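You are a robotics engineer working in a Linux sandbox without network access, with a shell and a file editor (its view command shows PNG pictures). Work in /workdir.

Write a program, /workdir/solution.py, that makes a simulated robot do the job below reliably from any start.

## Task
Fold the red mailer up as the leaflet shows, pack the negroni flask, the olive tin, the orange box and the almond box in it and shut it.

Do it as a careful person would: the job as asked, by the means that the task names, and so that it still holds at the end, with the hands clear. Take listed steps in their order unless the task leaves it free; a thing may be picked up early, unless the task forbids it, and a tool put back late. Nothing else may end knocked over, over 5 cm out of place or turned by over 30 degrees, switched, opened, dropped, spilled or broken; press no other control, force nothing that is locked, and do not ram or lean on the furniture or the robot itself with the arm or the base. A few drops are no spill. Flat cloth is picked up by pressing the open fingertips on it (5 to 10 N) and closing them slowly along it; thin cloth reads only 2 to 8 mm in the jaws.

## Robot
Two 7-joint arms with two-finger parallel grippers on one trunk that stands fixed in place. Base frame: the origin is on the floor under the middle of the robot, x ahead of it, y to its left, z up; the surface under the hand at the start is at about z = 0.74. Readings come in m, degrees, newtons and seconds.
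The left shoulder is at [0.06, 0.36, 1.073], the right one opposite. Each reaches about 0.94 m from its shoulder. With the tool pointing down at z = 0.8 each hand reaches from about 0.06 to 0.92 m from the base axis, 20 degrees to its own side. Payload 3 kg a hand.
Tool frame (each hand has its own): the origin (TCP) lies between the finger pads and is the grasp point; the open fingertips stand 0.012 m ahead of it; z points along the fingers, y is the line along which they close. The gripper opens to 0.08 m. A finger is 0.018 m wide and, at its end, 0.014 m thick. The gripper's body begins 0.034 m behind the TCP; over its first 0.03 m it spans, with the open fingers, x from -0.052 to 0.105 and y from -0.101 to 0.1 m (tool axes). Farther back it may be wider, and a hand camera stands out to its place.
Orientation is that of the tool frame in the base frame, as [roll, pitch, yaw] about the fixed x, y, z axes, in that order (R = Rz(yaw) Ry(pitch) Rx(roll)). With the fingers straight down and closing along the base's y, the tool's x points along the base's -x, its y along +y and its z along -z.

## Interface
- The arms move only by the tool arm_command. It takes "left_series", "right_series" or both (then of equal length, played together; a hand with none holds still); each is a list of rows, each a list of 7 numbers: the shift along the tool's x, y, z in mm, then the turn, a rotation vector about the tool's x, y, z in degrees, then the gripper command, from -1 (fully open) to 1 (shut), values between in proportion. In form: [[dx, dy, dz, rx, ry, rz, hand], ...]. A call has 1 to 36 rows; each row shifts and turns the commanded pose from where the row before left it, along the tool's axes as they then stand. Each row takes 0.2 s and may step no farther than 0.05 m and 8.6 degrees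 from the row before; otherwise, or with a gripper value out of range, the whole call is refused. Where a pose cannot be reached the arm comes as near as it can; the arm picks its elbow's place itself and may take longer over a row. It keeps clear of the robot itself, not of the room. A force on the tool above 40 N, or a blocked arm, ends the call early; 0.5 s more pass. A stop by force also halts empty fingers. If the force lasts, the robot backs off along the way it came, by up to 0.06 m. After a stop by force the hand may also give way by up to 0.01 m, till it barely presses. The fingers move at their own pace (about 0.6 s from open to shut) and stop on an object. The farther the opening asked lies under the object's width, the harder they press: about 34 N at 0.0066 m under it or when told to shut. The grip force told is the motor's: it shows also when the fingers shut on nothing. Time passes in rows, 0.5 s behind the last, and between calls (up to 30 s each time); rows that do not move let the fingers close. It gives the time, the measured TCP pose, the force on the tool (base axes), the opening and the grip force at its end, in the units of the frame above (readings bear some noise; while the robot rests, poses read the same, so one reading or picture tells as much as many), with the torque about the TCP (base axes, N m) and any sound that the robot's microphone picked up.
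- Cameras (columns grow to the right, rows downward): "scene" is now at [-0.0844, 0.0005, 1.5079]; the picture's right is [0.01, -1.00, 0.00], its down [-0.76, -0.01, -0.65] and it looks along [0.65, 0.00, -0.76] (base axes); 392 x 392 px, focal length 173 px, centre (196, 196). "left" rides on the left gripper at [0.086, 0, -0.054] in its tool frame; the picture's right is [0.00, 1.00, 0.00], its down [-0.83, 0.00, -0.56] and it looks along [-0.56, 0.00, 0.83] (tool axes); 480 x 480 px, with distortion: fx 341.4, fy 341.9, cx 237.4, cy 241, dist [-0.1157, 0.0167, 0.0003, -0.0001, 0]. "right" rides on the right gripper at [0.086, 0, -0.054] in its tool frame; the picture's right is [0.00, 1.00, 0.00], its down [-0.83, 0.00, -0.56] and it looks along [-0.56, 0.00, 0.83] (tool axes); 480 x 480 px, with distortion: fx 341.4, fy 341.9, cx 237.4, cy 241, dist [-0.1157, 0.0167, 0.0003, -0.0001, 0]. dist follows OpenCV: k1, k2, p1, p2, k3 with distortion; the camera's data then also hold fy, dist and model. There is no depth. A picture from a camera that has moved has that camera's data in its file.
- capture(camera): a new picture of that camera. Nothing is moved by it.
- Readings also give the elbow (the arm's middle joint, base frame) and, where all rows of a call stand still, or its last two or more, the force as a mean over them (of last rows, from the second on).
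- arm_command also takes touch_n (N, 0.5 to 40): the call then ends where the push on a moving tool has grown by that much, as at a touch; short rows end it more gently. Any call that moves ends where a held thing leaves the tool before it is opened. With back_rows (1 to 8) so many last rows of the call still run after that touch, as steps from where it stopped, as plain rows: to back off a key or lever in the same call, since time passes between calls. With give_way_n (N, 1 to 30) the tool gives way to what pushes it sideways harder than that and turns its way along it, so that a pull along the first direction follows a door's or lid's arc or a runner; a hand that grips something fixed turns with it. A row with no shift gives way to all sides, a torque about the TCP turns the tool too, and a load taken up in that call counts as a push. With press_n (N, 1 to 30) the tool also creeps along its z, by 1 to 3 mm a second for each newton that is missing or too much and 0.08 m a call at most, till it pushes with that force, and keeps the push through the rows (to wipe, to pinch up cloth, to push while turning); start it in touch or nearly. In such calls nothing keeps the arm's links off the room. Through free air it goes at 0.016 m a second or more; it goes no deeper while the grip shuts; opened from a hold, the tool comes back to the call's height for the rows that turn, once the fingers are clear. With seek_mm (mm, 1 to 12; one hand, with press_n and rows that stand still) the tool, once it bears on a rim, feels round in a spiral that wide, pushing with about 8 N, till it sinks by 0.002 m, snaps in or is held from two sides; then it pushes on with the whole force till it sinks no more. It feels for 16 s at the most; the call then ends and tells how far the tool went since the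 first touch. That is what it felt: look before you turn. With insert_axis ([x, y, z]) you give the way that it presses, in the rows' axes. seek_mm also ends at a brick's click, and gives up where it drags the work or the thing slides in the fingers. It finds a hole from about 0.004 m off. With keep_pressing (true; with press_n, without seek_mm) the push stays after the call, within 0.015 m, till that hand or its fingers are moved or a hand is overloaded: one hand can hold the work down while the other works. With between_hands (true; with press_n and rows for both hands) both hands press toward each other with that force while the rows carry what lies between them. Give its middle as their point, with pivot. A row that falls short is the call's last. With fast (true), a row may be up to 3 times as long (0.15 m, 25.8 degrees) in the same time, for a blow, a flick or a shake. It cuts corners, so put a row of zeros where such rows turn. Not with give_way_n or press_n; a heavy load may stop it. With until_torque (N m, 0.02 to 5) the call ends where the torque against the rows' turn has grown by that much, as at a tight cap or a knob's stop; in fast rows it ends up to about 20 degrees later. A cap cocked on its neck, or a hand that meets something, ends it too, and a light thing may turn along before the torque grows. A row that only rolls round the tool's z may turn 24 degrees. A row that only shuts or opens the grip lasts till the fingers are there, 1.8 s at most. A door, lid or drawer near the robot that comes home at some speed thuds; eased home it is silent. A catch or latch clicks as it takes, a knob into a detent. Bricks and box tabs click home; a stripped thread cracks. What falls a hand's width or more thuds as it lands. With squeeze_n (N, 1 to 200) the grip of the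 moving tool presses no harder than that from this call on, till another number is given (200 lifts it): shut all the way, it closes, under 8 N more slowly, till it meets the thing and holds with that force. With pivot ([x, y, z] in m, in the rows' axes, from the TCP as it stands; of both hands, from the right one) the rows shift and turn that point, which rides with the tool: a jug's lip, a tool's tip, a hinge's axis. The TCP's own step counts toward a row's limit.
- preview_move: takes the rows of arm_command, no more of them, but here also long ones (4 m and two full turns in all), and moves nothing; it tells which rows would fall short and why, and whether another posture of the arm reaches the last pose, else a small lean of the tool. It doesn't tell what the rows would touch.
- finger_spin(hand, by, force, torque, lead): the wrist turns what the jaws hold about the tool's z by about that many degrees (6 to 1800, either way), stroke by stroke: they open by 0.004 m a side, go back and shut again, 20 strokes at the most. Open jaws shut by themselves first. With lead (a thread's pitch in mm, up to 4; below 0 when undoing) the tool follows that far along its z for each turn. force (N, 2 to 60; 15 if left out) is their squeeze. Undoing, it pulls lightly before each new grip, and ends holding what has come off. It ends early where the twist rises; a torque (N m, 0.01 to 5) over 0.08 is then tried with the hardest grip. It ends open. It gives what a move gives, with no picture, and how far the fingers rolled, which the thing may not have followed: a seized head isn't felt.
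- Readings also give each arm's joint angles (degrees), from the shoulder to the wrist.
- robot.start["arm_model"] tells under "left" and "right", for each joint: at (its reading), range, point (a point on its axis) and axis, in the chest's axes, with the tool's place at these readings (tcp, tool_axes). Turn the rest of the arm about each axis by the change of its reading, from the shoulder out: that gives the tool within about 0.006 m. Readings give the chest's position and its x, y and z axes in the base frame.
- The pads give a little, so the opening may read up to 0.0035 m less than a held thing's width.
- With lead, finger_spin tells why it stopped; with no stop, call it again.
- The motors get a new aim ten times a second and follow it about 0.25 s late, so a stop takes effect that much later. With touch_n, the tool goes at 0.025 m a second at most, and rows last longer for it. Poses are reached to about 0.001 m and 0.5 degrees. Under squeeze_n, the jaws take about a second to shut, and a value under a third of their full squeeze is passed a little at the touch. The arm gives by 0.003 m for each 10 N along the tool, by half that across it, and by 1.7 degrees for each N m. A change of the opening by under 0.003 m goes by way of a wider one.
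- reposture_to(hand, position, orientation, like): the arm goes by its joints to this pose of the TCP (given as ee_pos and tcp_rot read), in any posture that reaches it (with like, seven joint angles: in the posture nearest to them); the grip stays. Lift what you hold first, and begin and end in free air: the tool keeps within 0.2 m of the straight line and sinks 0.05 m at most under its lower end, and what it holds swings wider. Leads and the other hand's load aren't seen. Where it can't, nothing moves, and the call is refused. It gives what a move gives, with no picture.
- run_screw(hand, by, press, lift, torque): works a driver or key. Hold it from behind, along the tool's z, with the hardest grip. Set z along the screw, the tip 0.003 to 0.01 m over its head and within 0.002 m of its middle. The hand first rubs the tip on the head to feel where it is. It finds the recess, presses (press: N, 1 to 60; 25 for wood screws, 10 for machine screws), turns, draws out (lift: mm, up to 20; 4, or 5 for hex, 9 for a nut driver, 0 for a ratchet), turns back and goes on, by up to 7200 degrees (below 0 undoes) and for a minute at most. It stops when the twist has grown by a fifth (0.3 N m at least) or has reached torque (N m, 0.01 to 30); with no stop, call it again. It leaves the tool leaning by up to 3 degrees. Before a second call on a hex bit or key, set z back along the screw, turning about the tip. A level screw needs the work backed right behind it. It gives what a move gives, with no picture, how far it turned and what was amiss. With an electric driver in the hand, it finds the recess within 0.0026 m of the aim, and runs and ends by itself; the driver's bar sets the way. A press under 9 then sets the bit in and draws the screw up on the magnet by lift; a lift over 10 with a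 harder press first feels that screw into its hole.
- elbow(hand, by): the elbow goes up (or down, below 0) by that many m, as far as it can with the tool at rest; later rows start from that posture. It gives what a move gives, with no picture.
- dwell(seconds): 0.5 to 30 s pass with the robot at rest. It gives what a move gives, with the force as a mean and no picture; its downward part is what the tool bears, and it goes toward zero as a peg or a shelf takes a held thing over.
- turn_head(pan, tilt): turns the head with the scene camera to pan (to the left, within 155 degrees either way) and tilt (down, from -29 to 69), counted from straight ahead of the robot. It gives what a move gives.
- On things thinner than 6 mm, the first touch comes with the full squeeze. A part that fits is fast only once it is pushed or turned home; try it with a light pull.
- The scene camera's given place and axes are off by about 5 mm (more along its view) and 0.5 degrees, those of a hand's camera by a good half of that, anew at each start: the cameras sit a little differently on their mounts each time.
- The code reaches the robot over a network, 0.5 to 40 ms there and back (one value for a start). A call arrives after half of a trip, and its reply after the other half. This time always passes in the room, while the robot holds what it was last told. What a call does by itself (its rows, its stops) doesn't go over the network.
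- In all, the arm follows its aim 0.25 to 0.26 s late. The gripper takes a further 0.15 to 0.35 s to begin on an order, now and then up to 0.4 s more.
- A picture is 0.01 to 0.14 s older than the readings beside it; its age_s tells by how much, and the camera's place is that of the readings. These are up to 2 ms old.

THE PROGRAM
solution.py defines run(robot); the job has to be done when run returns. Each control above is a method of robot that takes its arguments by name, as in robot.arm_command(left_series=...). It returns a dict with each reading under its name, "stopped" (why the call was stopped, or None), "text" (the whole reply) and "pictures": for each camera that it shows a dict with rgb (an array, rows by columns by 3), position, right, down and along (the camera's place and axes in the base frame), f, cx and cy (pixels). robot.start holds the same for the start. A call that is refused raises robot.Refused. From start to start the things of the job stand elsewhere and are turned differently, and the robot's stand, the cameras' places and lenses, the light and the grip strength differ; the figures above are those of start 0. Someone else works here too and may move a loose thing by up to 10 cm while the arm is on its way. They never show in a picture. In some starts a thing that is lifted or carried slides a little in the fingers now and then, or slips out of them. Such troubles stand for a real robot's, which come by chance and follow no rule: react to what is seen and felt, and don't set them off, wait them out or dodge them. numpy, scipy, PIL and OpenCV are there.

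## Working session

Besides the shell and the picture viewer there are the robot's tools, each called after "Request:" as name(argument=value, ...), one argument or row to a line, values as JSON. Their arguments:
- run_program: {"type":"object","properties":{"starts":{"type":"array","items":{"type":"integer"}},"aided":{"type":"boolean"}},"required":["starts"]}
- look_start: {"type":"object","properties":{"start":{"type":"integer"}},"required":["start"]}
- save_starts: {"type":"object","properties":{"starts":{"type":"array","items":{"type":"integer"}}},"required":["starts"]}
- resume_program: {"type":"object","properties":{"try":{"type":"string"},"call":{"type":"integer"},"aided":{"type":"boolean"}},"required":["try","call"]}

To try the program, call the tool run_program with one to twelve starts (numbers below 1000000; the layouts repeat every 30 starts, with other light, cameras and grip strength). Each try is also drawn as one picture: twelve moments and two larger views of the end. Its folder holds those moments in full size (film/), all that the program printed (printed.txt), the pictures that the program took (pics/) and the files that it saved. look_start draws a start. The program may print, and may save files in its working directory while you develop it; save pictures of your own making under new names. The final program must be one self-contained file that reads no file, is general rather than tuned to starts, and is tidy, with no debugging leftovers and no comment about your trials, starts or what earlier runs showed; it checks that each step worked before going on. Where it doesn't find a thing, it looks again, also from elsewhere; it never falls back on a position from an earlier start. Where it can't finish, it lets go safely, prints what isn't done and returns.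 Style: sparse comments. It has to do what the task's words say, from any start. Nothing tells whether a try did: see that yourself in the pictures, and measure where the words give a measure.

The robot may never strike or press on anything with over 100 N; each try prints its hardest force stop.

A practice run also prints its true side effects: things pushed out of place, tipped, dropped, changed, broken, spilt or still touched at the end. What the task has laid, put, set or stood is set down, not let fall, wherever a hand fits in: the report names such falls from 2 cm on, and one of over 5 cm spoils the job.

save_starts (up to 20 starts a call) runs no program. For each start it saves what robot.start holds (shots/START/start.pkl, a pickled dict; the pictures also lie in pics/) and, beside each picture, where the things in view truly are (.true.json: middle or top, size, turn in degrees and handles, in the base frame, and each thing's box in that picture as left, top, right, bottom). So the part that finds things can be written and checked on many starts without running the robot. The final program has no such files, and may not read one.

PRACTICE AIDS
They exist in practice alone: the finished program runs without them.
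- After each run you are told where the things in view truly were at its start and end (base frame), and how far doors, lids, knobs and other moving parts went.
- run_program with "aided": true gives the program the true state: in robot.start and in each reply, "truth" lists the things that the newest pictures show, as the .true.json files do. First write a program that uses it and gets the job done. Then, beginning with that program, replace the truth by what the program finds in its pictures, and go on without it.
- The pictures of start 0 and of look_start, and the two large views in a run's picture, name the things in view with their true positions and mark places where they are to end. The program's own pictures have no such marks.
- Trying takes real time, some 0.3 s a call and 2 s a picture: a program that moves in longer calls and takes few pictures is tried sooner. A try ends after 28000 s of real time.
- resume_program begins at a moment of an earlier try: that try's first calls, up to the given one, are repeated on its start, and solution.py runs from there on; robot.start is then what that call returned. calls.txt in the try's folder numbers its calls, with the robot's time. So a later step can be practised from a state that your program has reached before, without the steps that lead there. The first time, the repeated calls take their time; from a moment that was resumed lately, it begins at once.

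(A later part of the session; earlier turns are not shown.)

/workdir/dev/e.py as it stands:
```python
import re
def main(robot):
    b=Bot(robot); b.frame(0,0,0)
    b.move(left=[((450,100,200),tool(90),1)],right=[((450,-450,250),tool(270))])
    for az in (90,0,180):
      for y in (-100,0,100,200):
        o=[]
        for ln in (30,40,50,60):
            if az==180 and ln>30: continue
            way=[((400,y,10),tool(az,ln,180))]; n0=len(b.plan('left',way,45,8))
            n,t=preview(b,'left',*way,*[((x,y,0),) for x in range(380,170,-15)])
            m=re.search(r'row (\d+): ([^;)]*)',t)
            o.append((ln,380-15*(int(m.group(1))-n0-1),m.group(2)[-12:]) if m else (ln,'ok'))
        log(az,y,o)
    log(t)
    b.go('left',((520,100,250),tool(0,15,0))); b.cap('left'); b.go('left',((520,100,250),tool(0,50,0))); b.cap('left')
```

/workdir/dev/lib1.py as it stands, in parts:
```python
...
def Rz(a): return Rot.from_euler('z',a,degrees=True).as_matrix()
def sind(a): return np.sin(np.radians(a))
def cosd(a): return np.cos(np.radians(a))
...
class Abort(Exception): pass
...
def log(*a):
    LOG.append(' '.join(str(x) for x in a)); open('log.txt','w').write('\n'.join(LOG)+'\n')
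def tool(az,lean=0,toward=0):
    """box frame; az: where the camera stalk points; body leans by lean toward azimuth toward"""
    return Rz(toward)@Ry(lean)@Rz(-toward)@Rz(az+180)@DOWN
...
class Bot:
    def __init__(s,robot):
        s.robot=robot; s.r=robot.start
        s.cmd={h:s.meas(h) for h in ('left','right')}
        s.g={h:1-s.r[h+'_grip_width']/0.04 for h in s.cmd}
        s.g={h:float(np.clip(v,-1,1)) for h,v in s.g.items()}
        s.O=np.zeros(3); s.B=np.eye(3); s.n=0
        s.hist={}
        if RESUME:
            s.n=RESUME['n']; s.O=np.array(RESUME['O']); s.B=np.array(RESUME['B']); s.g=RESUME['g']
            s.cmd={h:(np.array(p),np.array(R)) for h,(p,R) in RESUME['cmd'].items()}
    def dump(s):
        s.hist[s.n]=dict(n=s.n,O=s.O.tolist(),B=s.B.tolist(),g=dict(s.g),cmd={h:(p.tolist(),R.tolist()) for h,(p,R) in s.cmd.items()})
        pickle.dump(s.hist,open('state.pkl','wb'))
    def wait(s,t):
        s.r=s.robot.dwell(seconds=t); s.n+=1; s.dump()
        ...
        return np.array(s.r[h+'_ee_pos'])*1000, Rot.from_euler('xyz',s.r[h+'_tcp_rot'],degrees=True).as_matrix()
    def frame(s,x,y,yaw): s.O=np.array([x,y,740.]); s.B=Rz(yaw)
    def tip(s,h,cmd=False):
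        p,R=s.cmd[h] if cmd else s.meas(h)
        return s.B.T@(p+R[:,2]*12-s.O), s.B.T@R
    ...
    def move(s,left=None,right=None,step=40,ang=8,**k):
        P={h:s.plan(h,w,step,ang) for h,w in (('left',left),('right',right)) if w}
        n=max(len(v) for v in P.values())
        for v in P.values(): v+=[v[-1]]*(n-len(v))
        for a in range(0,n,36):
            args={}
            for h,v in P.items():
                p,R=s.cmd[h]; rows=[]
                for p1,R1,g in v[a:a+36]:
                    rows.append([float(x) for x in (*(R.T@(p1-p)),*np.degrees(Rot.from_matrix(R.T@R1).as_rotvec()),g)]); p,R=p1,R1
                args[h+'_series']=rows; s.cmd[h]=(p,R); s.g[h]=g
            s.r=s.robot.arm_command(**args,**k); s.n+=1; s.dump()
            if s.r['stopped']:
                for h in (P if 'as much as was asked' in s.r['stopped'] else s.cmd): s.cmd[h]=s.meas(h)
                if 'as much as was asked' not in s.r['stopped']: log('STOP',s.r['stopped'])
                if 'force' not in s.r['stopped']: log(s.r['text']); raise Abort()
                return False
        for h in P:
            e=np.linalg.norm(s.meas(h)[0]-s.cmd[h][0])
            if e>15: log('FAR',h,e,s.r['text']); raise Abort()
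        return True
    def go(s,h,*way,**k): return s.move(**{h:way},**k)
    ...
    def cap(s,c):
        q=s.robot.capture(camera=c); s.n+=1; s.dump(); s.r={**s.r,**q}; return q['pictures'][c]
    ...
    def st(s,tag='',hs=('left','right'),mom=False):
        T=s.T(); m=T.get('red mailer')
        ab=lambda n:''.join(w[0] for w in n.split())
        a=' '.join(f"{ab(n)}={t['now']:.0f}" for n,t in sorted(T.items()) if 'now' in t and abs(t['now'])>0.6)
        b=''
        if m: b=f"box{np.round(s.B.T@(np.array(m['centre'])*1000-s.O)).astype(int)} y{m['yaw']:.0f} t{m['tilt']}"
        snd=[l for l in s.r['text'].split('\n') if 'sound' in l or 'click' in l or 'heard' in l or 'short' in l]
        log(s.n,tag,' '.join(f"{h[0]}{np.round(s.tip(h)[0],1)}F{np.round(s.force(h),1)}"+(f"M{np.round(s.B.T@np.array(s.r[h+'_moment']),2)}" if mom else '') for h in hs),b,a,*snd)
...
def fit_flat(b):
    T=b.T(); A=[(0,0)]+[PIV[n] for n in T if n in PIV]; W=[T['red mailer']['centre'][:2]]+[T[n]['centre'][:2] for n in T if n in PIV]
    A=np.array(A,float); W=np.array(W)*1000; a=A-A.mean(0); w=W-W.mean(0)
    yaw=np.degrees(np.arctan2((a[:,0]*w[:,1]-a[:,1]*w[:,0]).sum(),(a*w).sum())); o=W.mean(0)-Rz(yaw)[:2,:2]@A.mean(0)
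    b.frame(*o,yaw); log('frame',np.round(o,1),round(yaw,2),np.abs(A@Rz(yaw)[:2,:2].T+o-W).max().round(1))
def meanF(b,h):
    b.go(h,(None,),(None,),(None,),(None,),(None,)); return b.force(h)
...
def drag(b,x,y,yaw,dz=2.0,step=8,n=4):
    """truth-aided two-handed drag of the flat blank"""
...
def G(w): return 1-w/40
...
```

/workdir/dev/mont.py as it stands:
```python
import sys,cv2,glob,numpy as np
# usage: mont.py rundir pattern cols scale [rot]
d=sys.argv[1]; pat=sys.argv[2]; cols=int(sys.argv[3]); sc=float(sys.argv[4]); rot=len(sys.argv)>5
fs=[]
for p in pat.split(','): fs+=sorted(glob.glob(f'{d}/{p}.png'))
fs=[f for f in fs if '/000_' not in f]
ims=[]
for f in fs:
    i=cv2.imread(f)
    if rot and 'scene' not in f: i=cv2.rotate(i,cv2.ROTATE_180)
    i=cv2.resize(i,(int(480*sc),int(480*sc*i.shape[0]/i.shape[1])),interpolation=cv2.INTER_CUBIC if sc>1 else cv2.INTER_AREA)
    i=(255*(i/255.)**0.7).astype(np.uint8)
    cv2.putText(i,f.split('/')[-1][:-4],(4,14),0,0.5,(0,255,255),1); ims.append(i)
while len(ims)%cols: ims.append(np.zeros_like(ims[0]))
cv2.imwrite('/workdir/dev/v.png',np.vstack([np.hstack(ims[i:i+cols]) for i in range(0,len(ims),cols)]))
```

View /workdir/dev/v.png

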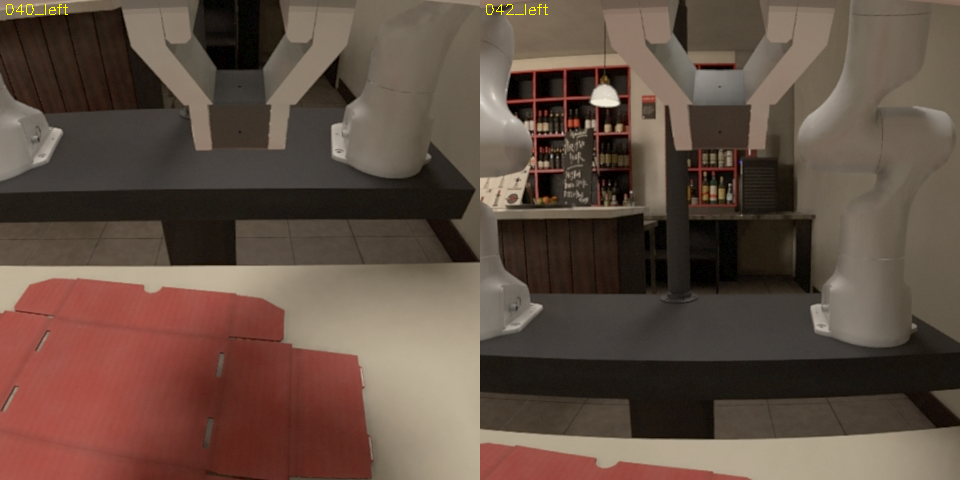

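```bash
cd /workdir; cat >> dev/lib1.py <<'E'
def pushf(th,r,ln,X=0,g=-1):
    """inner fingertip corner on the outer face of the front wall"""
    c=np.array([X,-59-r*cosd(th)-1.5*sind(th),1.5+r*sind(th)-1.5*cosd(th)])
    return c-9*np.array([0,cosd(ln),sind(ln)]),tool(-90,ln,-90),g
E
dev/mk 020 21 <<'E'
def main(robot):
    b=Bot(robot); L=['left']; b.frame(384.6,-16,-90.57)
    b.move(left=[((-100,0,80),),((-60,-130,80),tool(-90,10,-90),-1),((0,-135,40),tool(-90,32,-90))],right=[((100,60,80),),((100,70,80),tool(45,15,90),-1),((60,40,60),tool(90,30,90))])
    b.go('right',((0,0,30),),((0,0,13),)); b.go('right',((0,0,8),),step=3); b.go('right',((0,0,1.5),),step=1.5); b.cap('left'); b.st('press')
    b.go('left',((0,-135,0),),pushf(-12,58,32),pushf(-12,50,32),step=15); b.st('under')
    ln=lambda t: np.interp(t,[60,100,140],[32,22,0])
    def to(th,a0,r=49,h=('left','right')):
        b.go('left',*[pushf(t,r,ln(t)) for t in np.linspace(a0,th,int(abs(th-a0)/7)+2)[1:]]); meanF(b,'left'); b.st(th,h); return th
    a=-12
    for th in (15,30,45,60,45,30,15,60,75,90,75,60,45,30,90,105): a=to(th,a)
    b.cap('left')
    b.go('right',((0,0,12),),step=4); b.st('holder off'); b.go('right',((0,30,60),),((150,100,120),))
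    for th in (120,135,150): a=to(th,a,h=L)
    for i in range(2): b.wait(8); b.st('wait',L)
    for th in (135,120,105,90,70): a=to(th,a,h=L)
    b.cap('scene'); b.wait(10); b.st('end',L)
E
```

```text
(no output)
```

Request:
resume_program(
  try="020_start11",
  call=21,
  aided=true,
)

```text
start 11: the program ran to its end; ended at 27 s after 7 calls; force stops 0; side effects: parcel is still touched; picture: runs/023_start11/film.png
truly, at the start (base frame, m): red mailer middle [0.482, -0.016, 0.741], turned -97.0 degrees; negroni flask middle [0.531, 0.361, 0.749], turned -60.0 degrees; red mailer inside top [0.486, -0.017, 0.743], turned -97.0 degrees; olive tin middle [0.663, 0.245, 0.749], turned -61.0 degrees; orange box middle [0.517, -0.364, 0.749], turned -146.0 degrees; almond box middle [0.693, -0.383, 0.75], turned -96.0 degrees; red mailer right back ear middle [0.554, -0.147, 0.741], turned to 0.0 degrees (shut 90.0, open 0.0); red mailer right lid wing middle [0.645, -0.145, 0.741], turned to 0.0 degrees (shut 90.0, open 0.0); red mailer left inner wall middle [0.505, 0.175, 0.741], turned to 0.0 degrees (shut 90.0, open 0.0); red mailer left wall top middle [0.501, 0.143, 0.741], turned to 0.0 degrees (shut 90.0, open 0.0); red mailer right inner wall middle [0.459, -0.208, 0.741], turned to 0.0 degrees (shut 90.0, open 0.0); red mailer right wall top middle [0.463, -0.176, 0.741], turned to 0.0 degrees (shut 90.0, open 0.0); red mailer left back ear middle [0.583, 0.093, 0.741], turned to 0.0 degrees (shut 90.0, open 0.0); red mailer right outer wall middle [0.467, -0.144, 0.741], turned to -0.0 degrees (shut 90.0, open 0.0); red mailer left outer wall middle [0.497, 0.111, 0.741], turned to -0.0 degrees (shut 90.0, open 0.0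); red mailer left lid wing middle [0.67, 0.07, 0.741], turned to 0.0 degrees (shut 90.0, open 0.0)
truly, at the end (base frame, m): red mailer middle [0.386, -0.015, 0.741], turned -91.0 degrees; negroni flask middle [0.531, 0.361, 0.749], turned -60.0 degrees; red mailer inside top [0.39, -0.015, 0.743], turned -91.0 degrees; olive tin middle [0.663, 0.245, 0.749], turned -61.0 degrees; orange box middle [0.517, -0.364, 0.749], turned -146.0 degrees; almond box middle [0.693, -0.383, 0.75], turned -96.0 degrees; red mailer front wall middle [0.298, -0.013, 0.742], turned to 0.1 degrees (shut 90.0, open 0.0); red mailer back wall middle [0.474, -0.016, 0.741], turned to 0.0 degrees (shut 90.0, open 0.0); red mailer right outer wall middle [0.383, -0.143, 0.741], turned to 0.0 degrees (shut 90.0, open 0.0); red mailer right front ear middle [0.296, -0.134, 0.742], turned to 0.0 degrees (shut 90.0, open 0.0); red mailer left outer wall middle [0.388, 0.113, 0.741], turned to 0.0 degrees (shut 90.0, open 0.0); red mailer left front ear middle [0.301, 0.108, 0.742], turned to 0.0 degrees (shut 90.0, open 0.0); red mailer right back ear middle [0.471, -0.137, 0.742], turned to 0.0 degrees (shut 90.0, open 0.0); red mailer left back ear middle [0.475, 0.105, 0.742], turned to 0.1 degrees (shut 90.0, open 0.0); red mailer right wall top middle [0.383, -0.176, 0.742], turned to -0.0 degrees (shut 90.0, open 0.0); red mailer left wall top middle [0.389, 0.146, 0.742], turned to 0.0 degrees (shut 90.0, open 0.0)
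truly, parts that move: red mailer right back ear turns from 90 (shut) to 0 (open) degrees: 0 at the start, 0 to 0 on the way, 0 at the end; red mailer right lid wing turns from 90 (shut) to 0 (open) degrees: 0 at the start, 0 to 0 on the way, 0 at the end; red mailer left inner wall turns from 90 (shut) to 0 (open) degrees: 0 at the start, 0 to 0 on the way, 0 at the end; red mailer left wall top turns from 90 (shut) to 0 (open) degrees: 0 at the start, 0 to 0 on the way, 0 at the end; red mailer right inner wall turns from 90 (shut) to 0 (open) degrees: 0 at the start, 0 to 0 on the way, -0 at the end; red mailer right wall top turns from 90 (shut) to 0 (open) degrees: 0 at the start, 0 to 0 on the way, -0 at the end; red mailer left back ear turns from 90 (shut) to 0 (open) degrees: 0 at the start, 0 to 0.1 on the way, 0.1 at the end; red mailer right outer wall turns from 90 (shut) to 0 (open) degrees: -0 at the start, -0 to -0 on the way, 0 at the end
```

```bash
cd /workdir; dev/lg
```

```text
19:00:44
26 press l[1.1 -134.5 39.2]F[0.1 0. -1.1] r[0.2 0.2 7.3]F[4.8 -4.8 19.8] box[-1 1 1] y-91 t0 
FAR left 26.816945032870393 clock: 27.4
left hand out of reach, approached as far as the arm can: row 3 (row 3: the arm would meet the robot's body; short by 0.003 m and 0.0 degrees)
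left joints allow a turn about the tool's z of: [40.0, -40.0]
aborted
```

```bash
cd /workdir; tail -22 runs/023_start11/log.txt | cut -c1-200; python3 dev/mont.py runs/023_start11 'film/11*,pics/*left' 2 1.3
```

```text
left_ee_pos: [0.2435, -0.0159, 0.7534]
left_tcp_rot: [-180.0, 32.0, 179.5]
left_contact_force: [-0.2, 0.1, 0.2]
left_moment: [-0.01, 0.01, -0.01]
left_grip_width: 0.0799
left_grasp_force: 0.0
left_joint angles: [130.8, 43.7, -53.6, 152.0, -26.3, -4.2, 112.7]
left_elbow: [-0.0553, 0.1255, 1.266]
left hand out of reach, approached as far as the arm can: row 3 (row 3: the arm would meet the robot's body; short by 0.003 m and 0.0 degrees)
right_ee_pos: [0.3909, -0.0163, 0.7577]
right_tcp_rot: [-180.0, 29.9, -0.6]
right_contact_force: [-4.1, -3.7, 20.3]
right_moment: [-0.03, 0.07, -0.05]
right_grip_width: 0.08
right_grasp_force: 0.1
right_joint angles: [-1.0, 42.9, 39.5, 122.6, -11.3, 48.0, -133.9]
right_elbow: [0.3237, -0.3096, 1.26]
left joints allow a turn about the tool's z of: [40.0, -40.0]
chest position: [-0.0004, 0.0, 1.073]
chest axes: [[1.0, 0.0, 0.0004], [0.0, 1.0, 0.0001], [-0.0004, -0.0001, 1.0]]
head pan, tilt: [-1.6, 52.9]
abortedTraceback (most recent call last):
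  File "/workdir/dev/mont.py", line 15, in <module>
    cv2.imwrite('/workdir/dev/v.png',np.vstack([np.hstack(ims[i:i+cols]) for i in range(0,len(ims),cols)]))
                                                ~~~~~~~~~^^^^^^^^^^^^^^^
    return _nx.concatenate(arrs, 1, dtype=dtype, casting=casting)
           ~~~~~~~~~~~~~~~^^^^^^^^^^^^^^^^^^^^^^^^^^^^^^^^^^^^^^^
ValueError: all the input array dimensions except for the concatenation axis must match exactly, but along dimension 0, the array at index 0 has size 390 and the array at index 1 has size 624
```

View /workdir/dev/v.png

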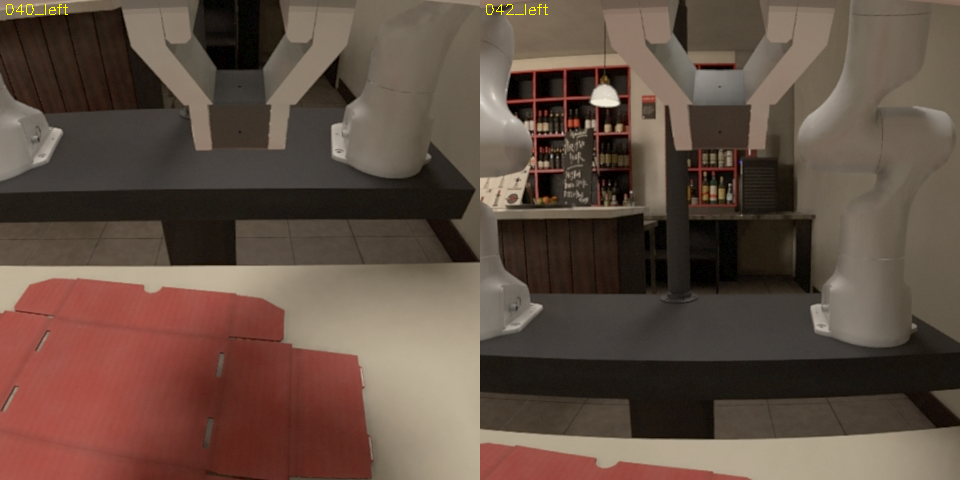

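```bash
cd /workdir; python3 - <<'E'
s=open('dev/mont.py').read()
s=s.replace("while len(ims)%cols","H=max(i.shape[0] for i in ims); ims=[np.pad(i,((0,H-i.shape[0]),(0,0),(0,0))) for i in ims]\nwhile len(ims)%cols")
open('dev/mont.py','w').write(s)
E
dev/mk <<'E'
def main(robot):
    b=Bot(robot); L=['left']
    drag(b,383,30,-180,n=6)
    b.move(left=[((55,-80,80),),((72,-140,60),tool(-90,30,-90),1)],right=[((-55,80,80),),((-10,40,60),tool(90,30,90),-1)]); b.cap('left'); b.cap('right'); fit_flat(b)
    b.go('right',((-12,0,30),),((-12,0,13),)); b.go('right',((-12,0,8),),step=3); b.go('right',((-12,0,1.5),),step=1.5); b.st('press')
    b.go('left',((72,-135,0),),pushf(-12,66,30,72,1),pushf(-12,50,30,72,1),step=15); b.st('under')
    ln=lambda t: np.interp(t,[60,100,140],[30,22,0])
    def to(th,a0,r=49,h=('left','right')):
        b.go('left',*[pushf(t,r,ln(t),72,1) for t in np.linspace(a0,th,int(abs(th-a0)/7)+2)[1:]]); meanF(b,'left'); b.st(th,h); return th
    a=-12
    for th in (15,30,45,60,45,30,15,60,75,90,75,60,45,30,90,105): a=to(th,a)
    b.cap('left')
    b.go('right',((-12,0,12),),step=4); b.st('holder off'); b.go('right',((0,30,60),),((0,200,120),))
    for th in (120,135,150): a=to(th,a,h=L)
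    for i in range(2): b.wait(8); b.st('wait',L)
    for th in (135,120,105,90,70): a=to(th,a,h=L)
    b.cap('scene'); b.wait(10); b.st('end',L)
E
```

```text
(no output)
```

Request:
run_program(
  starts=[11],
  aided=true,
)

```text
start 11: the program ran to its end; ended at 138 s after 95 calls; force stops 0; side effects: none; picture: runs/024_start11/film.png
truly, at the start (base frame, m): red mailer middle [0.482, -0.016, 0.741], turned -97.0 degrees; negroni flask middle [0.531, 0.361, 0.749], turned -60.0 degrees; red mailer inside top [0.486, -0.017, 0.743], turned -97.0 degrees; olive tin middle [0.663, 0.245, 0.749], turned -61.0 degrees; orange box middle [0.517, -0.364, 0.749], turned -146.0 degrees; almond box middle [0.693, -0.383, 0.75], turned -96.0 degrees; red mailer right back ear middle [0.554, -0.147, 0.741], turned to 0.0 degrees (shut 90.0, open 0.0); red mailer right lid wing middle [0.645, -0.145, 0.741], turned to 0.0 degrees (shut 90.0, open 0.0); red mailer left inner wall middle [0.505, 0.175, 0.741], turned to 0.0 degrees (shut 90.0, open 0.0); red mailer left wall top middle [0.501, 0.143, 0.741], turned to 0.0 degrees (shut 90.0, open 0.0); red mailer right inner wall middle [0.459, -0.208, 0.741], turned to 0.0 degrees (shut 90.0, open 0.0); red mailer right wall top middle [0.463, -0.176, 0.741], turned to 0.0 degrees (shut 90.0, open 0.0); red mailer left back ear middle [0.583, 0.093, 0.741], turned to 0.0 degrees (shut 90.0, open 0.0); red mailer right outer wall middle [0.467, -0.144, 0.741], turned to -0.0 degrees (shut 90.0, open 0.0); red mailer left outer wall middle [0.497, 0.111, 0.741], turned to -0.0 degrees (shut 90.0, open 0.0); red mailer left lid wing middle [0.67, 0.07, 0.741], turned to 0.0 degrees (shut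 90.0, open 0.0)
truly, at the end (base frame, m): red mailer middle [0.392, -0.038, 0.741], turned -168.0 degrees; negroni flask middle [0.531, 0.361, 0.749], turned -60.0 degrees; red mailer inside top [0.393, -0.042, 0.743], turned -168.0 degrees; olive tin middle [0.663, 0.245, 0.749], turned -61.0 degrees; red mailer front wall middle [0.377, 0.036, 0.765], turned to 54.3 degrees (shut 90.0, open 0.0); red mailer right front ear middle [0.259, 0.012, 0.764], turned to 0.0 degrees (shut 90.0, open 0.0); red mailer lid middle [0.427, -0.21, 0.742], turned to -0.0 degrees (shut 90.0, open 0.0); red mailer back wall middle [0.41, -0.125, 0.742], turned to 0.0 degrees (shut 90.0, open 0.0); red mailer right lid wing middle [0.321, -0.233, 0.742], turned to 0.3 degrees (shut 90.0, open 0.0); red mailer right back ear middle [0.291, -0.148, 0.742], turned to 0.3 degrees (shut 90.0, open 0.0); red mailer tuck flap middle [0.444, -0.292, 0.742], turned to 0.1 degrees (shut 90.0, open 0.0); red mailer right outer wall middle [0.267, -0.064, 0.741], turned to -0.0 degrees (shut 90.0, open 0.0); red mailer left lid wing middle [0.534, -0.189, 0.742], turned to 0.2 degrees (shut 90.0, open 0.0); red mailer left front ear middle [0.496, 0.06, 0.764], turned to 0.1 degrees (shut 90.0, open 0.0); red mailer left back ear middle [0.528, -0.099, 0.742], turned to 0.3 degrees (shut 90.0, open 0.0); red mailer right wall top middle [0.235, -0.07, 0.741], turned to 0.2 degrees (shut 90.0, open 0.0)
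truly, parts that move: red mailer right back ear turns from 90 (shut) to 0 (open) degrees: 0 at the start, 0 to 0.3 on the way, 0.3 at the end; red mailer right lid wing turns from 90 (shut) to 0 (open) degrees: 0 at the start, 0 to 0.3 on the way, 0.3 at the end; red mailer left inner wall turns from 90 (shut) to 0 (open) degrees: 0 at the start, 0 to 0 on the way, 0 at the end; red mailer left wall top turns from 90 (shut) to 0 (open) degrees: 0 at the start, 0 to 0 on the way, 0 at the end; red mailer right inner wall turns from 90 (shut) to 0 (open) degrees: 0 at the start, 0 to 0.1 on the way, 0.1 at the end; red mailer right wall top turns from 90 (shut) to 0 (open) degrees: 0 at the start, 0 to 0.2 on the way, 0.2 at the end; red mailer left back ear turns from 90 (shut) to 0 (open) degrees: 0 at the start, 0 to 0.3 on the way, 0.3 at the end; red mailer right outer wall turns from 90 (shut) to 0 (open) degrees: -0 at the start, -0 to 0.1 on the way, -0 at the end
```

```bash
cd /workdir; dev/lg
```

```text
19:06:48
drag [482. -16. 0.] -97.0 left [-154. -2. 0.] -83.0
5 press l[491.5 43.2 5.5]F[-1. 0.4 3.8] r[582.4 -88.2 5.5]F[-1. -0.2 3.3] box[482 -17 1] y-97 t0 
6 end l[429.4 40.7 5.2]F[-0.5 1.8 5.2] r[336.6 -91. 5.3]F[1.7 0.4 5.6] box[389 3 1] y-137 t0 
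drag [389. 3. 0.] -137.0 left [-44. 12. 0.] -43.0
11 press l[397.3 36.7 5.4]F[-0.3 0. 3.7] r[456.3 -111.8 5.8]F[0.5 1.2 3.5] box[389 3 1] y-137 t0 
12 end l[412.2 49.6 5.4]F[-1.4 0.6 4.9] r[355.1 -100.3 5.1]F[1.7 -1.5 5.7] box[384 25 1] y-160 t0 
drag [383. 25. 0.] -160.0 left [-19. 2. 0.] -20.0
17 press l[389. 51.9 5.9]F[0.8 0.4 2.5] r[416.2 -105.8 5.3]F[0.9 -0.6 4.3] box[383 25 1] y-160 t0 
18 end l[396.8 53.5 5.7]F[-2. -2.1 4.6] r[369.8 -104.2 5.4]F[1.3 -1.3 4.4] box[381 30 1] y-172 t0 
drag [381. 30. 0.] -172.0 left [-6. -1. 0.] -8.0
23 press l[384.1 54.8 5.5]F[0.6 0.4 4.2] r[393.9 -103.8 5.2]F[-1.4 -0.3 4.7] box[381 30 1] y-172 t0 
24 end l[388.4 54.2 5.1]F[-1.8 0. 5.7] r[378.2 -105.4 5.6]F[1. -0.3 2.9] box[383 30 1] y-177 t0 
drag [383. 30. 0.] -177.0 left [-3. -0. 0.] -3.0
29 press l[385.1 55.4 5.3]F[1.9 1.1 4.2] r[387.6 -105. 5.2]F[-0.7 -1.5 5.8] box[382 30 1] y-177 t0 
30 end l[384.8 54.5 5.6]F[-0.5 -0.5 4.7] r[382.2 -105.6 5.3]F[2.1 -1.6 4.7] box[382 30 1] y-178 t0 
drag [381. 29. 0.] -179.0 left [1. 1. 0.] -1.0
frame [381.1 29.5] -178.52 1.2
39 press l[70.3 -139.9 59.5]F[-0.4 0.7 -0.5] r[-12.2 -0.9 7.3]F[-1.3 -2.1 21.9] box[0 -1 1] y-179 t0 
40 under l[72. -116.4 -15.6]F[1.6 -7.3 -1.] r[-12.2 -0.1 7.3]F[-3.3 0.8 23.9] box[0 0 1] y-178 t0 fw=3
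42 15 l[72.2 -115.4 6.4]F[-0.4 -2.3 -2.2] r[-12.1 -0. 7.3]F[-2.6 1.1 24.3] box[0 0 1] y-178 t0 fw=21
44 30 l[71.9 -109.7 19.]F[-1.4 -2.8 -2.3] r[-12. 0.1 7.3]F[-2.5 0.8 23.7] box[0 0 1] y-178 t0 fw=34
46 45 l[72.1 -103.1 29.9]F[0.2 -2. -2.4] r[-11.9 0.1 7.3]F[-2.1 1.7 23.4] box[0 0 1] y-178 t0 fw=45
48 60 l[71.9 -92.6 38.3]F[0.9 -2.9 -1.9] r[-11.9 0.2 7.3]F[-3.1 -0. 24.] box[0 0 1] y-178 t0 fw=59
50 45 l[71.1 -102.6 29.9]F[0.5 -1.9 -1.7] r[-11.9 0.2 7.3]F[-2.2 2.2 23.7] box[0 0 1] y-178 t0 fw=46
52 30 l[71.2 -109.7 19.7]F[0.7 -1.4 -0.4] r[-11.8 0.2 7.3]F[-2. 0.8 24.2] box[0 0 1] y-178 t0 fw=34
54 15 l[71. -114. 7.6]F[0.2 0.3 0.] r[-11.8 0.1 7.3]F[-2.4 1.8 23.6] box[0 0 1] y-178 t0 fw=29
56 60 l[71. -93.5 37.4]F[-0.1 -2.5 -1.2] r[-11.8 0.1 7.3]F[-2.3 0.9 23.7] box[0 0 1] y-178 t0 fw=57
58 75 l[71.7 -81.7 43.7]F[-0.2 -4.4 -1.8] r[-11.7 0.2 7.3]F[-1.2 1.9 22.9] box[0 0 1] y-178 t0 fw=73
60 90 l[71. -69.5 46.2]F[0.4 -3.5 0.1] r[-11.7 0.2 7.3]F[-2.3 1.7 23.8] box[0 1 1] y-178 t0 fw=88
62 75 l[71.4 -80.7 43.5]F[1. -3. -1.6] r[-11.7 0.2 7.3]F[-1.8 1.7 23.7] box[0 1 1] y-178 t0 fw=73
64 60 l[72. -92.9 38.]F[-0.7 -0.2 -1.] r[-11.7 0.2 7.3]F[-1.6 1.6 24.] box[0 1 1] y-178 t0 fw=58
66 45 l[72.7 -102.3 29.7]F[0.2 0.2 -0.4] r[-11.6 0.3 7.]F[-1.4 0.8 23.3] box[0 0 1] y-178 t0 fw=46
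68 30 l[72.9 -110.2 19.2]F[-0.6 -0.2 -0.3] r[-11.6 0.3 7.]F[-1.7 1.3 24.9] box[0 0 1] y-178 t0 fw=45
70 90 l[70.3 -68.5 45.5]F[-0.2 -2.6 0.3] r[-11.6 0.3 7.]F[-1.5 0.7 24.5] box[0 0 1] y-178 t0 fw=89
72 105 l[70.8 -55.5 45.5]F[-0.3 -3.8 -0.6] r[-11.6 0.4 7.]F[-0.7 1. 23.5] box[0 1 1] y-178 t0 fw=104
74 holder off l[70.6 -54.7 45.5]F[0. 0.2 0.3] r[-12.6 -0.2 10.5]F[0.5 -0.7 0.2] box[-5 37 2] y-173 t0 fw=60
77 120 l[71.3 -43.6 42.3]F[0.6 -0. 0.5] box[-6 50 2] y-171 t0 fw=56
79 135 l[70.3 -34. 36.8]F[0.1 0.5 -0.4] box[-7 59 1] y-170 t0 fw=56
81 150 l[71. -26.3 26.5]F[0.5 1.1 -0.2] box[-9 68 1] y-168 t0 fw=54
82 wait l[71. -26.3 26.5]F[0.1 0.5 -0.1] box[-9 68 1] y-168 t0 fw=54
83 wait l[71. -26.3 26.5]F[-0.3 0.2 0.9] box[-9 68 1] y-168 t0 fw=54
85 135 l[70.9 -33.5 35.6]F[0.2 -0.6 -0.7] box[-9 68 1] y-168 t0 fw=54
87 120 l[71.5 -44. 41.9]F[-0.3 0.1 0.7] box[-9 68 1] y-168 t0 fw=54
89 105 l[71.1 -55.6 44.9]F[-0.3 0.9 -0.1] box[-9 68 1] y-168 t0 fw=54
91 90 l[71.1 -68. 45.4]F[1.3 -0.1 -0.7] box[-9 68 1] y-168 t0 fw=54
93 70 l[71.6 -84.2 42.1]F[-0.6 -0.3 -1.] box[-9 68 1] y-168 t0 fw=54
95 end l[71.6 -84.2 42.1]F[0.6 0.6 -0.2] box[-9 68 1] y-168 t0 fw=54
```

```bash
cd /workdir; dev/mk 024 72 <<'E'
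def main(robot):
    b=Bot(robot); L=['left']
    ln=lambda t: np.interp(t,[60,100,140],[30,25,20])
    def to(th,a0,r=49,h=('left','right')):
        b.go('left',*[pushf(t,r,ln(t),72,1) for t in np.linspace(a0,th,int(abs(th-a0)/7)+2)[1:]]); meanF(b,'left'); b.st(th,h); return th
    b.cap('left'); a=105
    a=to(40,a,h=L); b.wait(10); b.st('rest',L); a=to(105,a,h=L)
    for i in range(3): b.wait(10); b.st('hold',L)
    a=to(40,a,h=L); b.wait(10); b.st('rest',L)
    b.go('right',((-12,0,12),),step=4); b.go('right',((-12,35,20),tool(90,33,90)),((-12,35,13),)); b.go('right',((-12,35,8),),step=3); b.go('right',((-12,35,2),),step=1.5); b.st('press')
    for th in (120,45,135,55,150,65,165,70): a=to(th,a)
    b.wait(10); b.st('end',L)
E
```

```text
(no output)
```

Request:
resume_program(
  try="024_start11",
  call=72,
  aided=true,
)

```text
start 11: the program ran to its end; ended at 202 s after 33 calls; force stops 0; side effects: parcel is still touched; picture: runs/025_start11/film.png
truly, at the start (base frame, m): red mailer middle [0.482, -0.016, 0.741], turned -97.0 degrees; negroni flask middle [0.531, 0.361, 0.749], turned -60.0 degrees; red mailer inside top [0.486, -0.017, 0.743], turned -97.0 degrees; olive tin middle [0.663, 0.245, 0.749], turned -61.0 degrees; orange box middle [0.517, -0.364, 0.749], turned -146.0 degrees; almond box middle [0.693, -0.383, 0.75], turned -96.0 degrees; red mailer right back ear middle [0.554, -0.147, 0.741], turned to 0.0 degrees (shut 90.0, open 0.0); red mailer right lid wing middle [0.645, -0.145, 0.741], turned to 0.0 degrees (shut 90.0, open 0.0); red mailer left inner wall middle [0.505, 0.175, 0.741], turned to 0.0 degrees (shut 90.0, open 0.0); red mailer left wall top middle [0.501, 0.143, 0.741], turned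 to 0.0 degrees (shut 90.0, open 0.0); red mailer right inner wall middle [0.459, -0.208, 0.741], turned to 0.0 degrees (shut 90.0, open 0.0); red mailer right wall top middle [0.463, -0.176, 0.741], turned to 0.0 degrees (shut 90.0, open 0.0); red mailer left back ear middle [0.583, 0.093, 0.741], turned to 0.0 degrees (shut 90.0, open 0.0); red mailer right outer wall middle [0.467, -0.144, 0.741], turned to -0.0 degrees (shut 90.0, open 0.0); red mailer left outer wall middle [0.497, 0.111, 0.741], turned to -0.0 degrees (shut 90.0, open 0.0); red mailer left lid wing middle [0.67, 0.07, 0.741], turned to 0.0 degrees (shut 90.0, open 0.0)
truly, at the end (base frame, m): red mailer middle [0.379, 0.03, 0.741], turned -178.0 degrees; red mailer inside top [0.379, 0.026, 0.743], turned -178.0 degrees; olive tin middle [0.663, 0.245, 0.749], turned -61.0 degrees; orange box middle [0.517, -0.364, 0.749], turned -146.0 degrees; almond box middle [0.693, -0.383, 0.75], turned -96.0 degrees; red mailer back wall middle [0.382, -0.058, 0.742], turned to 0.2 degrees (shut 90.0, open 0.0); red mailer right front ear middle [0.258, 0.098, 0.77], turned to -30.4 degrees (shut 90.0, open 0.0); red mailer front wall middle [0.376, 0.089, 0.771], turned to 89.7 degrees (shut 90.0, open 0.0); red mailer left back ear middle [0.503, -0.052, 0.742], turned to 0.4 degrees (shut 90.0, open 0.0); red mailer right outer wall middle [0.251, 0.025, 0.741], turned to 0.1 degrees (shut 90.0, open 0.0); red mailer left outer wall middle [0.507, 0.036, 0.742], turned to -0.0 degrees (shut 90.0, open 0.0); red mailer lid middle [0.386, -0.145, 0.742], turned to -0.1 degrees (shut 90.0, open 0.0); red mailer right wall top middle [0.218, 0.024, 0.742], turned to 0.2 degrees (shut 90.0, open 0.0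); red mailer right back ear middle [0.261, -0.062, 0.742], turned to 0.2 degrees (shut 90.0, open 0.0); red mailer left front ear middle [0.492, 0.109, 0.77], turned to -34.0 degrees (shut 90.0, open 0.0); red mailer right inner wall middle [0.186, 0.022, 0.742], turned to 0.0 degrees (shut 90.0, open 0.0)
truly, parts that move: red mailer right back ear turns from 90 (shut) to 0 (open) degrees: 0 at the start, 0 to 0.2 on the way, 0.2 at the end; red mailer right lid wing turns from 90 (shut) to 0 (open) degrees: 0 at the start, 0 to 0.2 on the way, 0.2 at the end; red mailer left inner wall turns from 90 (shut) to 0 (open) degrees: 0 at the start, 0 to 0 on the way, 0 at the end; red mailer left wall top turns from 90 (shut) to 0 (open) degrees: 0 at the start, 0 to 0 on the way, -0 at the end; red mailer right inner wall turns from 90 (shut) to 0 (open) degrees: 0 at the start, 0 to 0.1 on the way, 0 at the end; red mailer right wall top turns from 90 (shut) to 0 (open) degrees: 0 at the start, 0 to 0.3 on the way, 0.2 at the end; red mailer left back ear turns from 90 (shut) to 0 (open) degrees: 0 at the start, 0 to 0.5 on the way, 0.4 at the end; red mailer right outer wall turns from 90 (shut) to 0 (open) degrees: -0 at the start, -0.1 to 0.2 on the way, 0.1 at the end
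```

```bash
cd /workdir; dev/lg
```

```text
19:13:50
75 40 l[71.3 -104.5 26.9]F[0.4 -1.1 -0.3] box[2 -1 1] y-178 t0 fw=57
76 rest l[71.4 -104.5 26.9]F[0.5 0.2 -0.1] box[2 -1 1] y-178 t0 fw=57
78 105 l[71.4 -55.6 45.3]F[0.8 -3. 0.6] box[2 -1 1] y-178 t0 fw=106
79 hold l[71.4 -55.5 45.3]F[1.7 -2.7 -0.1] box[2 -1 1] y-178 t0 fw=106
80 hold l[71.3 -55.4 45.4]F[0.3 -1.7 0.9] box[2 -1 1] y-178 t0 fw=106
81 hold l[71.2 -55.5 45.5]F[1.4 -1.8 0.6] box[2 -1 1] y-178 t0 fw=106
83 40 l[72.2 -104.7 26.6]F[0.4 0.6 -0.1] box[2 -1 1] y-178 t0 fw=62
84 rest l[72.2 -104.7 26.6]F[0.6 -0. 0.] box[2 -1 1] y-178 t0 fw=62
88 press l[72.2 -104.7 26.6]F[0.6 -0.1 -0.1] r[-10.7 35.5 7.6]F[0.8 3.7 23.5] box[2 -1 1] y-178 t0 fw=62
90 120 l[71.5 -43.8 40.9]F[0.4 -2.9 0.3] r[-10.6 35.5 7.6]F[0.7 4.1 22.9] box[2 -1 1] y-178 t0 fw=121
92 45 l[71.8 -101.5 29.8]F[0.6 -0.4 0.2] r[-10.7 35.4 7.6]F[2.1 3.1 24.] box[2 -2 1] y-178 t0 fw=67
94 135 l[70.9 -32.9 33.8]F[1.8 -4.6 2.2] r[-10.6 35.4 7.6]F[1.2 3.1 23.2] box[2 -2 1] y-178 t0 fw=136 lfe=-4 rfe=-4
96 55 l[71.6 -95. 35.3]F[-0.4 -1. -0.8] r[-10.8 35.3 7.6]F[0.2 2.9 24.5] box[2 -2 1] y-178 t0 fw=75 lfe=-1 rfe=-1
98 150 l[71.4 -26.1 25.7]F[-0.1 -7.1 9.2] r[-10.7 35.6 7.6]F[0.2 3.4 24.] box[2 -1 1] y-178 t0 fw=148 rfe=-31
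100 65 l[72.1 -87.6 41.]F[-0.1 -0.2 0.4] r[-10.7 35.5 7.6]F[-0.5 4.2 24.] box[2 -1 1] y-178 t0 fw=83 lfe=-12 rfe=-12
102 165 l[71. -22.3 17.9]F[1.5 -8.3 22.4] r[-10.8 35.6 7.5]F[-0.1 3.5 23.3] box[2 -1 1] y-177 t0 fw=158 lfe=-68 rfe=-61
104 70 l[71.1 -83.6 41.9]F[0.7 0.5 0.3] r[-10.8 35.6 7.6]F[0.5 3.5 24.4] box[2 -1 1] y-178 t0 fw=90 lfe=-34 rfe=-30
105 end l[71.1 -83.6 41.9]F[0.2 -0.3 0.4] box[2 -1 1] y-178 t0 fw=90 lfe=-34 rfe=-30
```

```bash
cd /workdir; cat >> dev/lib1.py <<'E'
def pushw(s,th,r,ln,X,g):
    """fingertip corner on the outer face of the front (s=-1) or back (s=1) wall"""
    c=np.array([X,s*(59+r*cosd(th)+1.5*sind(th)),1.5+r*sind(th)-1.5*cosd(th)])
    return c-9*np.array([0,-s*cosd(ln),sind(ln)]),tool(90*s,ln,90*s),g
def hold(b,h,x,y,R,g,ln,F=20):
    z=3.2+9*sind(ln)
    b.go(h,((x,y,z+25),R,g),((x,y,z+5),)); b.go(h,((x,y,z+0.5),),step=2.5); b.go(h,((x,y,z-F/3.3),),step=1.6); b.st('hold')
def unhold(b,h):
    p=b.tip(h)[0]; b.go(h,(p+[0,0,4],),step=4); b.go(h,(p+[0,0,25],))
def arc(a,c,st=7): return np.linspace(a,c,int(abs(c-a)/st)+2)[1:]
E
dev/mk 024 33 <<'E'
def main(robot):
    b=Bot(robot); L=['left']
    b.move(left=[((55,-80,80),),((72,-140,60),tool(-90,30,-90),1)],right=[((-55,80,80),),((-10,40,60),tool(90,33,90),-1)]); b.cap('left'); b.cap('right'); fit_flat(b)
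    hold(b,'right',-12,12,tool(90,33,90),-1,33)
    P=lambda t,r=50: pushw(-1,t,r,30,72,1)
    b.go('left',((72,-135,0),),P(-12,66),P(-12,56),step=15); b.st('under')
    b.go('left',*[P(t,np.interp(t,[-12,30],[56,50])) for t in arc(-12,120)]); b.st(120)
    b.go('left',*[P(t) for t in arc(120,150,4)]); b.st(150); b.wait(4); b.st('held')
    b.go('left',*[P(t) for t in arc(150,70,9)]); b.st('back')
    unhold(b,'right')
    b.move(left=[((72,-110,110),),((-100,-130,130),tool(-135,15,180),G(36)),((-150,-24,80),tool(180,28,180))],right=[((0,120,110),),((62,305,60),tool(90,30,90),1)])
    b.cap('left'); b.cap('right')
    hold(b,'left',-148,-24,tool(180,28,180),G(36),28)
    P=lambda t,r=216: pushw(1,t,r,30,62,1)
    b.go('right',((62,305,0),),P(-3,232),P(-3,220),step=15); b.st('under')
    for a,c in ((-3,15),(15,40),(40,70),(70,95),(95,120)):
        b.go('right',*[P(t,np.interp(t,[-3,20,60,90],[220,214,208,205])) for t in arc(a,c,5)]); b.st(c)
    b.cap('scene')
    b.go('right',*[P(t,205) for t in arc(120,45,7)]); b.st('back')
    b.cap('scene')
E
sed -n 30,36p runs/024_start11/calls.txt
```

```text
30 32.4 s arm_command
31 33.3 s arm_command
32 33.3 s capture
33 33.3 s capture
34 35.4 s arm_command
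35 35.4 s capture
36 35.4 s capture
```

Request:
resume_program(
  try="024_start11",
  call=33,
  aided=true,
)

```text
start 11: the program ran to its end; ended at 68 s after 15 calls; force stops 4, the hardest at 56 N; side effects: none; picture: runs/026_start11/film.png
truly, at the start (base frame, m): red mailer middle [0.482, -0.016, 0.741], turned -97.0 degrees; negroni flask middle [0.531, 0.361, 0.749], turned -60.0 degrees; red mailer inside top [0.486, -0.017, 0.743], turned -97.0 degrees; olive tin middle [0.663, 0.245, 0.749], turned -61.0 degrees; orange box middle [0.517, -0.364, 0.749], turned -146.0 degrees; almond box middle [0.693, -0.383, 0.75], turned -96.0 degrees; red mailer right back ear middle [0.554, -0.147, 0.741], turned to 0.0 degrees (shut 90.0, open 0.0); red mailer right lid wing middle [0.645, -0.145, 0.741], turned to 0.0 degrees (shut 90.0, open 0.0); red mailer left inner wall middle [0.505, 0.175, 0.741], turned to 0.0 degrees (shut 90.0, open 0.0); red mailer left wall top middle [0.501, 0.143, 0.741], turned to 0.0 degrees (shut 90.0, open 0.0); red mailer right inner wall middle [0.459, -0.208, 0.741], turned to 0.0 degrees (shut 90.0, open 0.0); red mailer right wall top middle [0.463, -0.176, 0.741], turned to 0.0 degrees (shut 90.0, open 0.0); red mailer left back ear middle [0.583, 0.093, 0.741], turned to 0.0 degrees (shut 90.0, open 0.0); red mailer right outer wall middle [0.467, -0.144, 0.741], turned to -0.0 degrees (shut 90.0, open 0.0); red mailer left outer wall middle [0.497, 0.111, 0.741], turned to -0.0 degrees (shut 90.0, open 0.0); red mailer left lid wing middle [0.67, 0.07, 0.741], turned to 0.0 degrees (shut 90.0, open 0.0)
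truly, at the end (base frame, m): red mailer middle [0.379, 0.029, 0.741], turned -178.0 degrees; negroni flask middle [0.531, 0.361, 0.749], turned -60.0 degrees; red mailer inside top [0.379, 0.025, 0.743], turned -178.0 degrees; olive tin middle [0.663, 0.245, 0.749], turned -61.0 degrees; orange box middle [0.517, -0.364, 0.749], turned -146.0 degrees; red mailer lid middle [0.386, -0.147, 0.742], turned to 0.1 degrees (shut 90.0, open 0.0); red mailer tuck flap middle [0.389, -0.23, 0.742], turned to 0.1 degrees (shut 90.0, open 0.0); red mailer right lid wing middle [0.277, -0.152, 0.742], turned to 0.2 degrees (shut 90.0, open 0.0); red mailer front wall middle [0.376, 0.117, 0.742], turned to 0.2 degrees (shut 90.0, open 0.0); red mailer back wall middle [0.382, -0.06, 0.741], turned to -0.0 degrees (shut 90.0, open 0.0); red mailer left lid wing middle [0.494, -0.144, 0.742], turned to 0.3 degrees (shut 90.0, open 0.0); red mailer right back ear middle [0.261, -0.063, 0.742], turned to 0.2 degrees (shut 90.0, open 0.0); red mailer left front ear middle [0.497, 0.12, 0.742], turned to 0.1 degrees (shut 90.0, open 0.0); red mailer right front ear middle [0.255, 0.111, 0.742], turned to 0.0 degrees (shut 90.0, open 0.0); red mailer left back ear middle [0.503, -0.054, 0.742], turned to 0.5 degrees (shut 90.0, open 0.0); red mailer left outer wall middle [0.507, 0.033, 0.742], turned to 0.0 degrees (shut 90.0, open 0.0)
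truly, parts that move: red mailer right back ear turns from 90 (shut) to 0 (open) degrees: 0 at the start, 0 to 0.2 on the way, 0.2 at the end; red mailer right lid wing turns from 90 (shut) to 0 (open) degrees: 0 at the start, 0 to 0.2 on the way, 0.2 at the end; red mailer left inner wall turns from 90 (shut) to 0 (open) degrees: 0 at the start, 0 to 0 on the way, 0 at the end; red mailer left wall top turns from 90 (shut) to 0 (open) degrees: 0 at the start, 0 to 0 on the way, -0 at the end; red mailer right inner wall turns from 90 (shut) to 0 (open) degrees: 0 at the start, 0 to 0.1 on the way, 0.1 at the end; red mailer right wall top turns from 90 (shut) to 0 (open) degrees: 0 at the start, 0 to 0.3 on the way, 0.3 at the end; red mailer left back ear turns from 90 (shut) to 0 (open) degrees: 0 at the start, 0 to 0.5 on the way, 0.5 at the end; red mailer right outer wall turns from 90 (shut) to 0 (open) degrees: -0 at the start, -0.1 to -0 on the way, -0.1 at the end
```

```bash
cd /workdir; dev/lg
```

```text
19:21:46
STOP stopped in row 5 (left hand): the force on the tool passed its limit at 56 N (the readings are from after the stop) (hand on the other arm); the commanded pose is now the measured one
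frame [379. 32.6] -178.28 1.1
STOP stopped in row 2 (right hand): the force on the tool passed its limit at 48 N (the readings are from after the stop) (hand on the other arm); the commanded pose is now the measured one
STOP stopped in row 17 (right hand): the force on the tool passed its limit at 42 N (the readings are from after the stop) (hand on the other arm); the commanded pose is now the measured one
STOP stopped in row 25 (left hand): the force on the tool passed its limit at 42 N (the readings are from after the stop) (hand on the other arm); the commanded pose is now the measured one
39 hold l[76.3 -12.1 28.5]F[-1.1 -1.5 -0.2] r[85.1 54.4 23.4]F[3.2 1.6 -0.3] box[0 1 2] y-178 t0 
40 under l[69.6 -122. -14.4]F[0.7 -0.2 -0.5] r[84.6 54.9 23.1]F[0.1 0.8 0.6] box[0 1 2] y-178 t0 
41 120 l[69.7 -44.2 42.4]F[-0.3 0. -0.1] r[84.6 55.1 23.1]F[-0.1 -0.5 0.3] box[0 4 1] y-178 t0 
42 150 l[70.2 -25.4 24.3]F[-0.2 0.4 0.3] r[84.6 55.2 23.1]F[0.5 0.4 0.5] box[0 4 1] y-178 t0 
43 held l[70.2 -25.5 24.4]F[0.4 0.4 -0.6] r[84.6 55.1 23.1]F[0.3 0.6 0.2] box[0 4 1] y-178 t0 
44 back l[69.5 -86.5 44.2]F[0.1 -0. 0.3] r[84.7 55.1 23.1]F[0.1 0.4 0.4] box[0 4 1] y-178 t0 
FAR left 182.51872271120874 clock: 67.8
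left hand out of reach, approached as far as the arm can: row 6 (row 6: joint 5, 6 at its end (1 is at the shoulder); short by 0.011 m and 3.0 degrees)
left joints allow a turn about the tool's z of: [280.0, -40.0]
right joints allow a turn about the tool's z of: [260.0, -60.0]
stops so far: 4, the hardest at 56 N
aborted
```

```bash
cd /workdir; python3 - <<'E'
s=open('dev/lib1.py').read()
s=s.replace("def frame(s,x,y,yaw): s.O=np.array([x,y,740.]); s.B=Rz(yaw)","def frame(s,x,y,yaw): s.O=np.array([x,y,740.]); s.B=Rz(yaw); s.dump()")
s=s.replace("if 'force' not in s.r['stopped']: log(s.r['text']); raise Abort()","if 'as much as was asked' not in s.r['stopped'] and not s.soft: s.st('stop'); raise Abort()")
s=s.replace("s.hist={}","s.hist={}; s.soft=False")
open('dev/lib1.py','w').write(s)
e=open('dev/e.py').read().replace("L=['left']\n","L=['left']; b.frame(381,29.5,-178.5)\n",1); open('/tmp/e.py','w').write(e)
E
dev/mk 024 33 < /tmp/e.py
```

```text
(no output)
```

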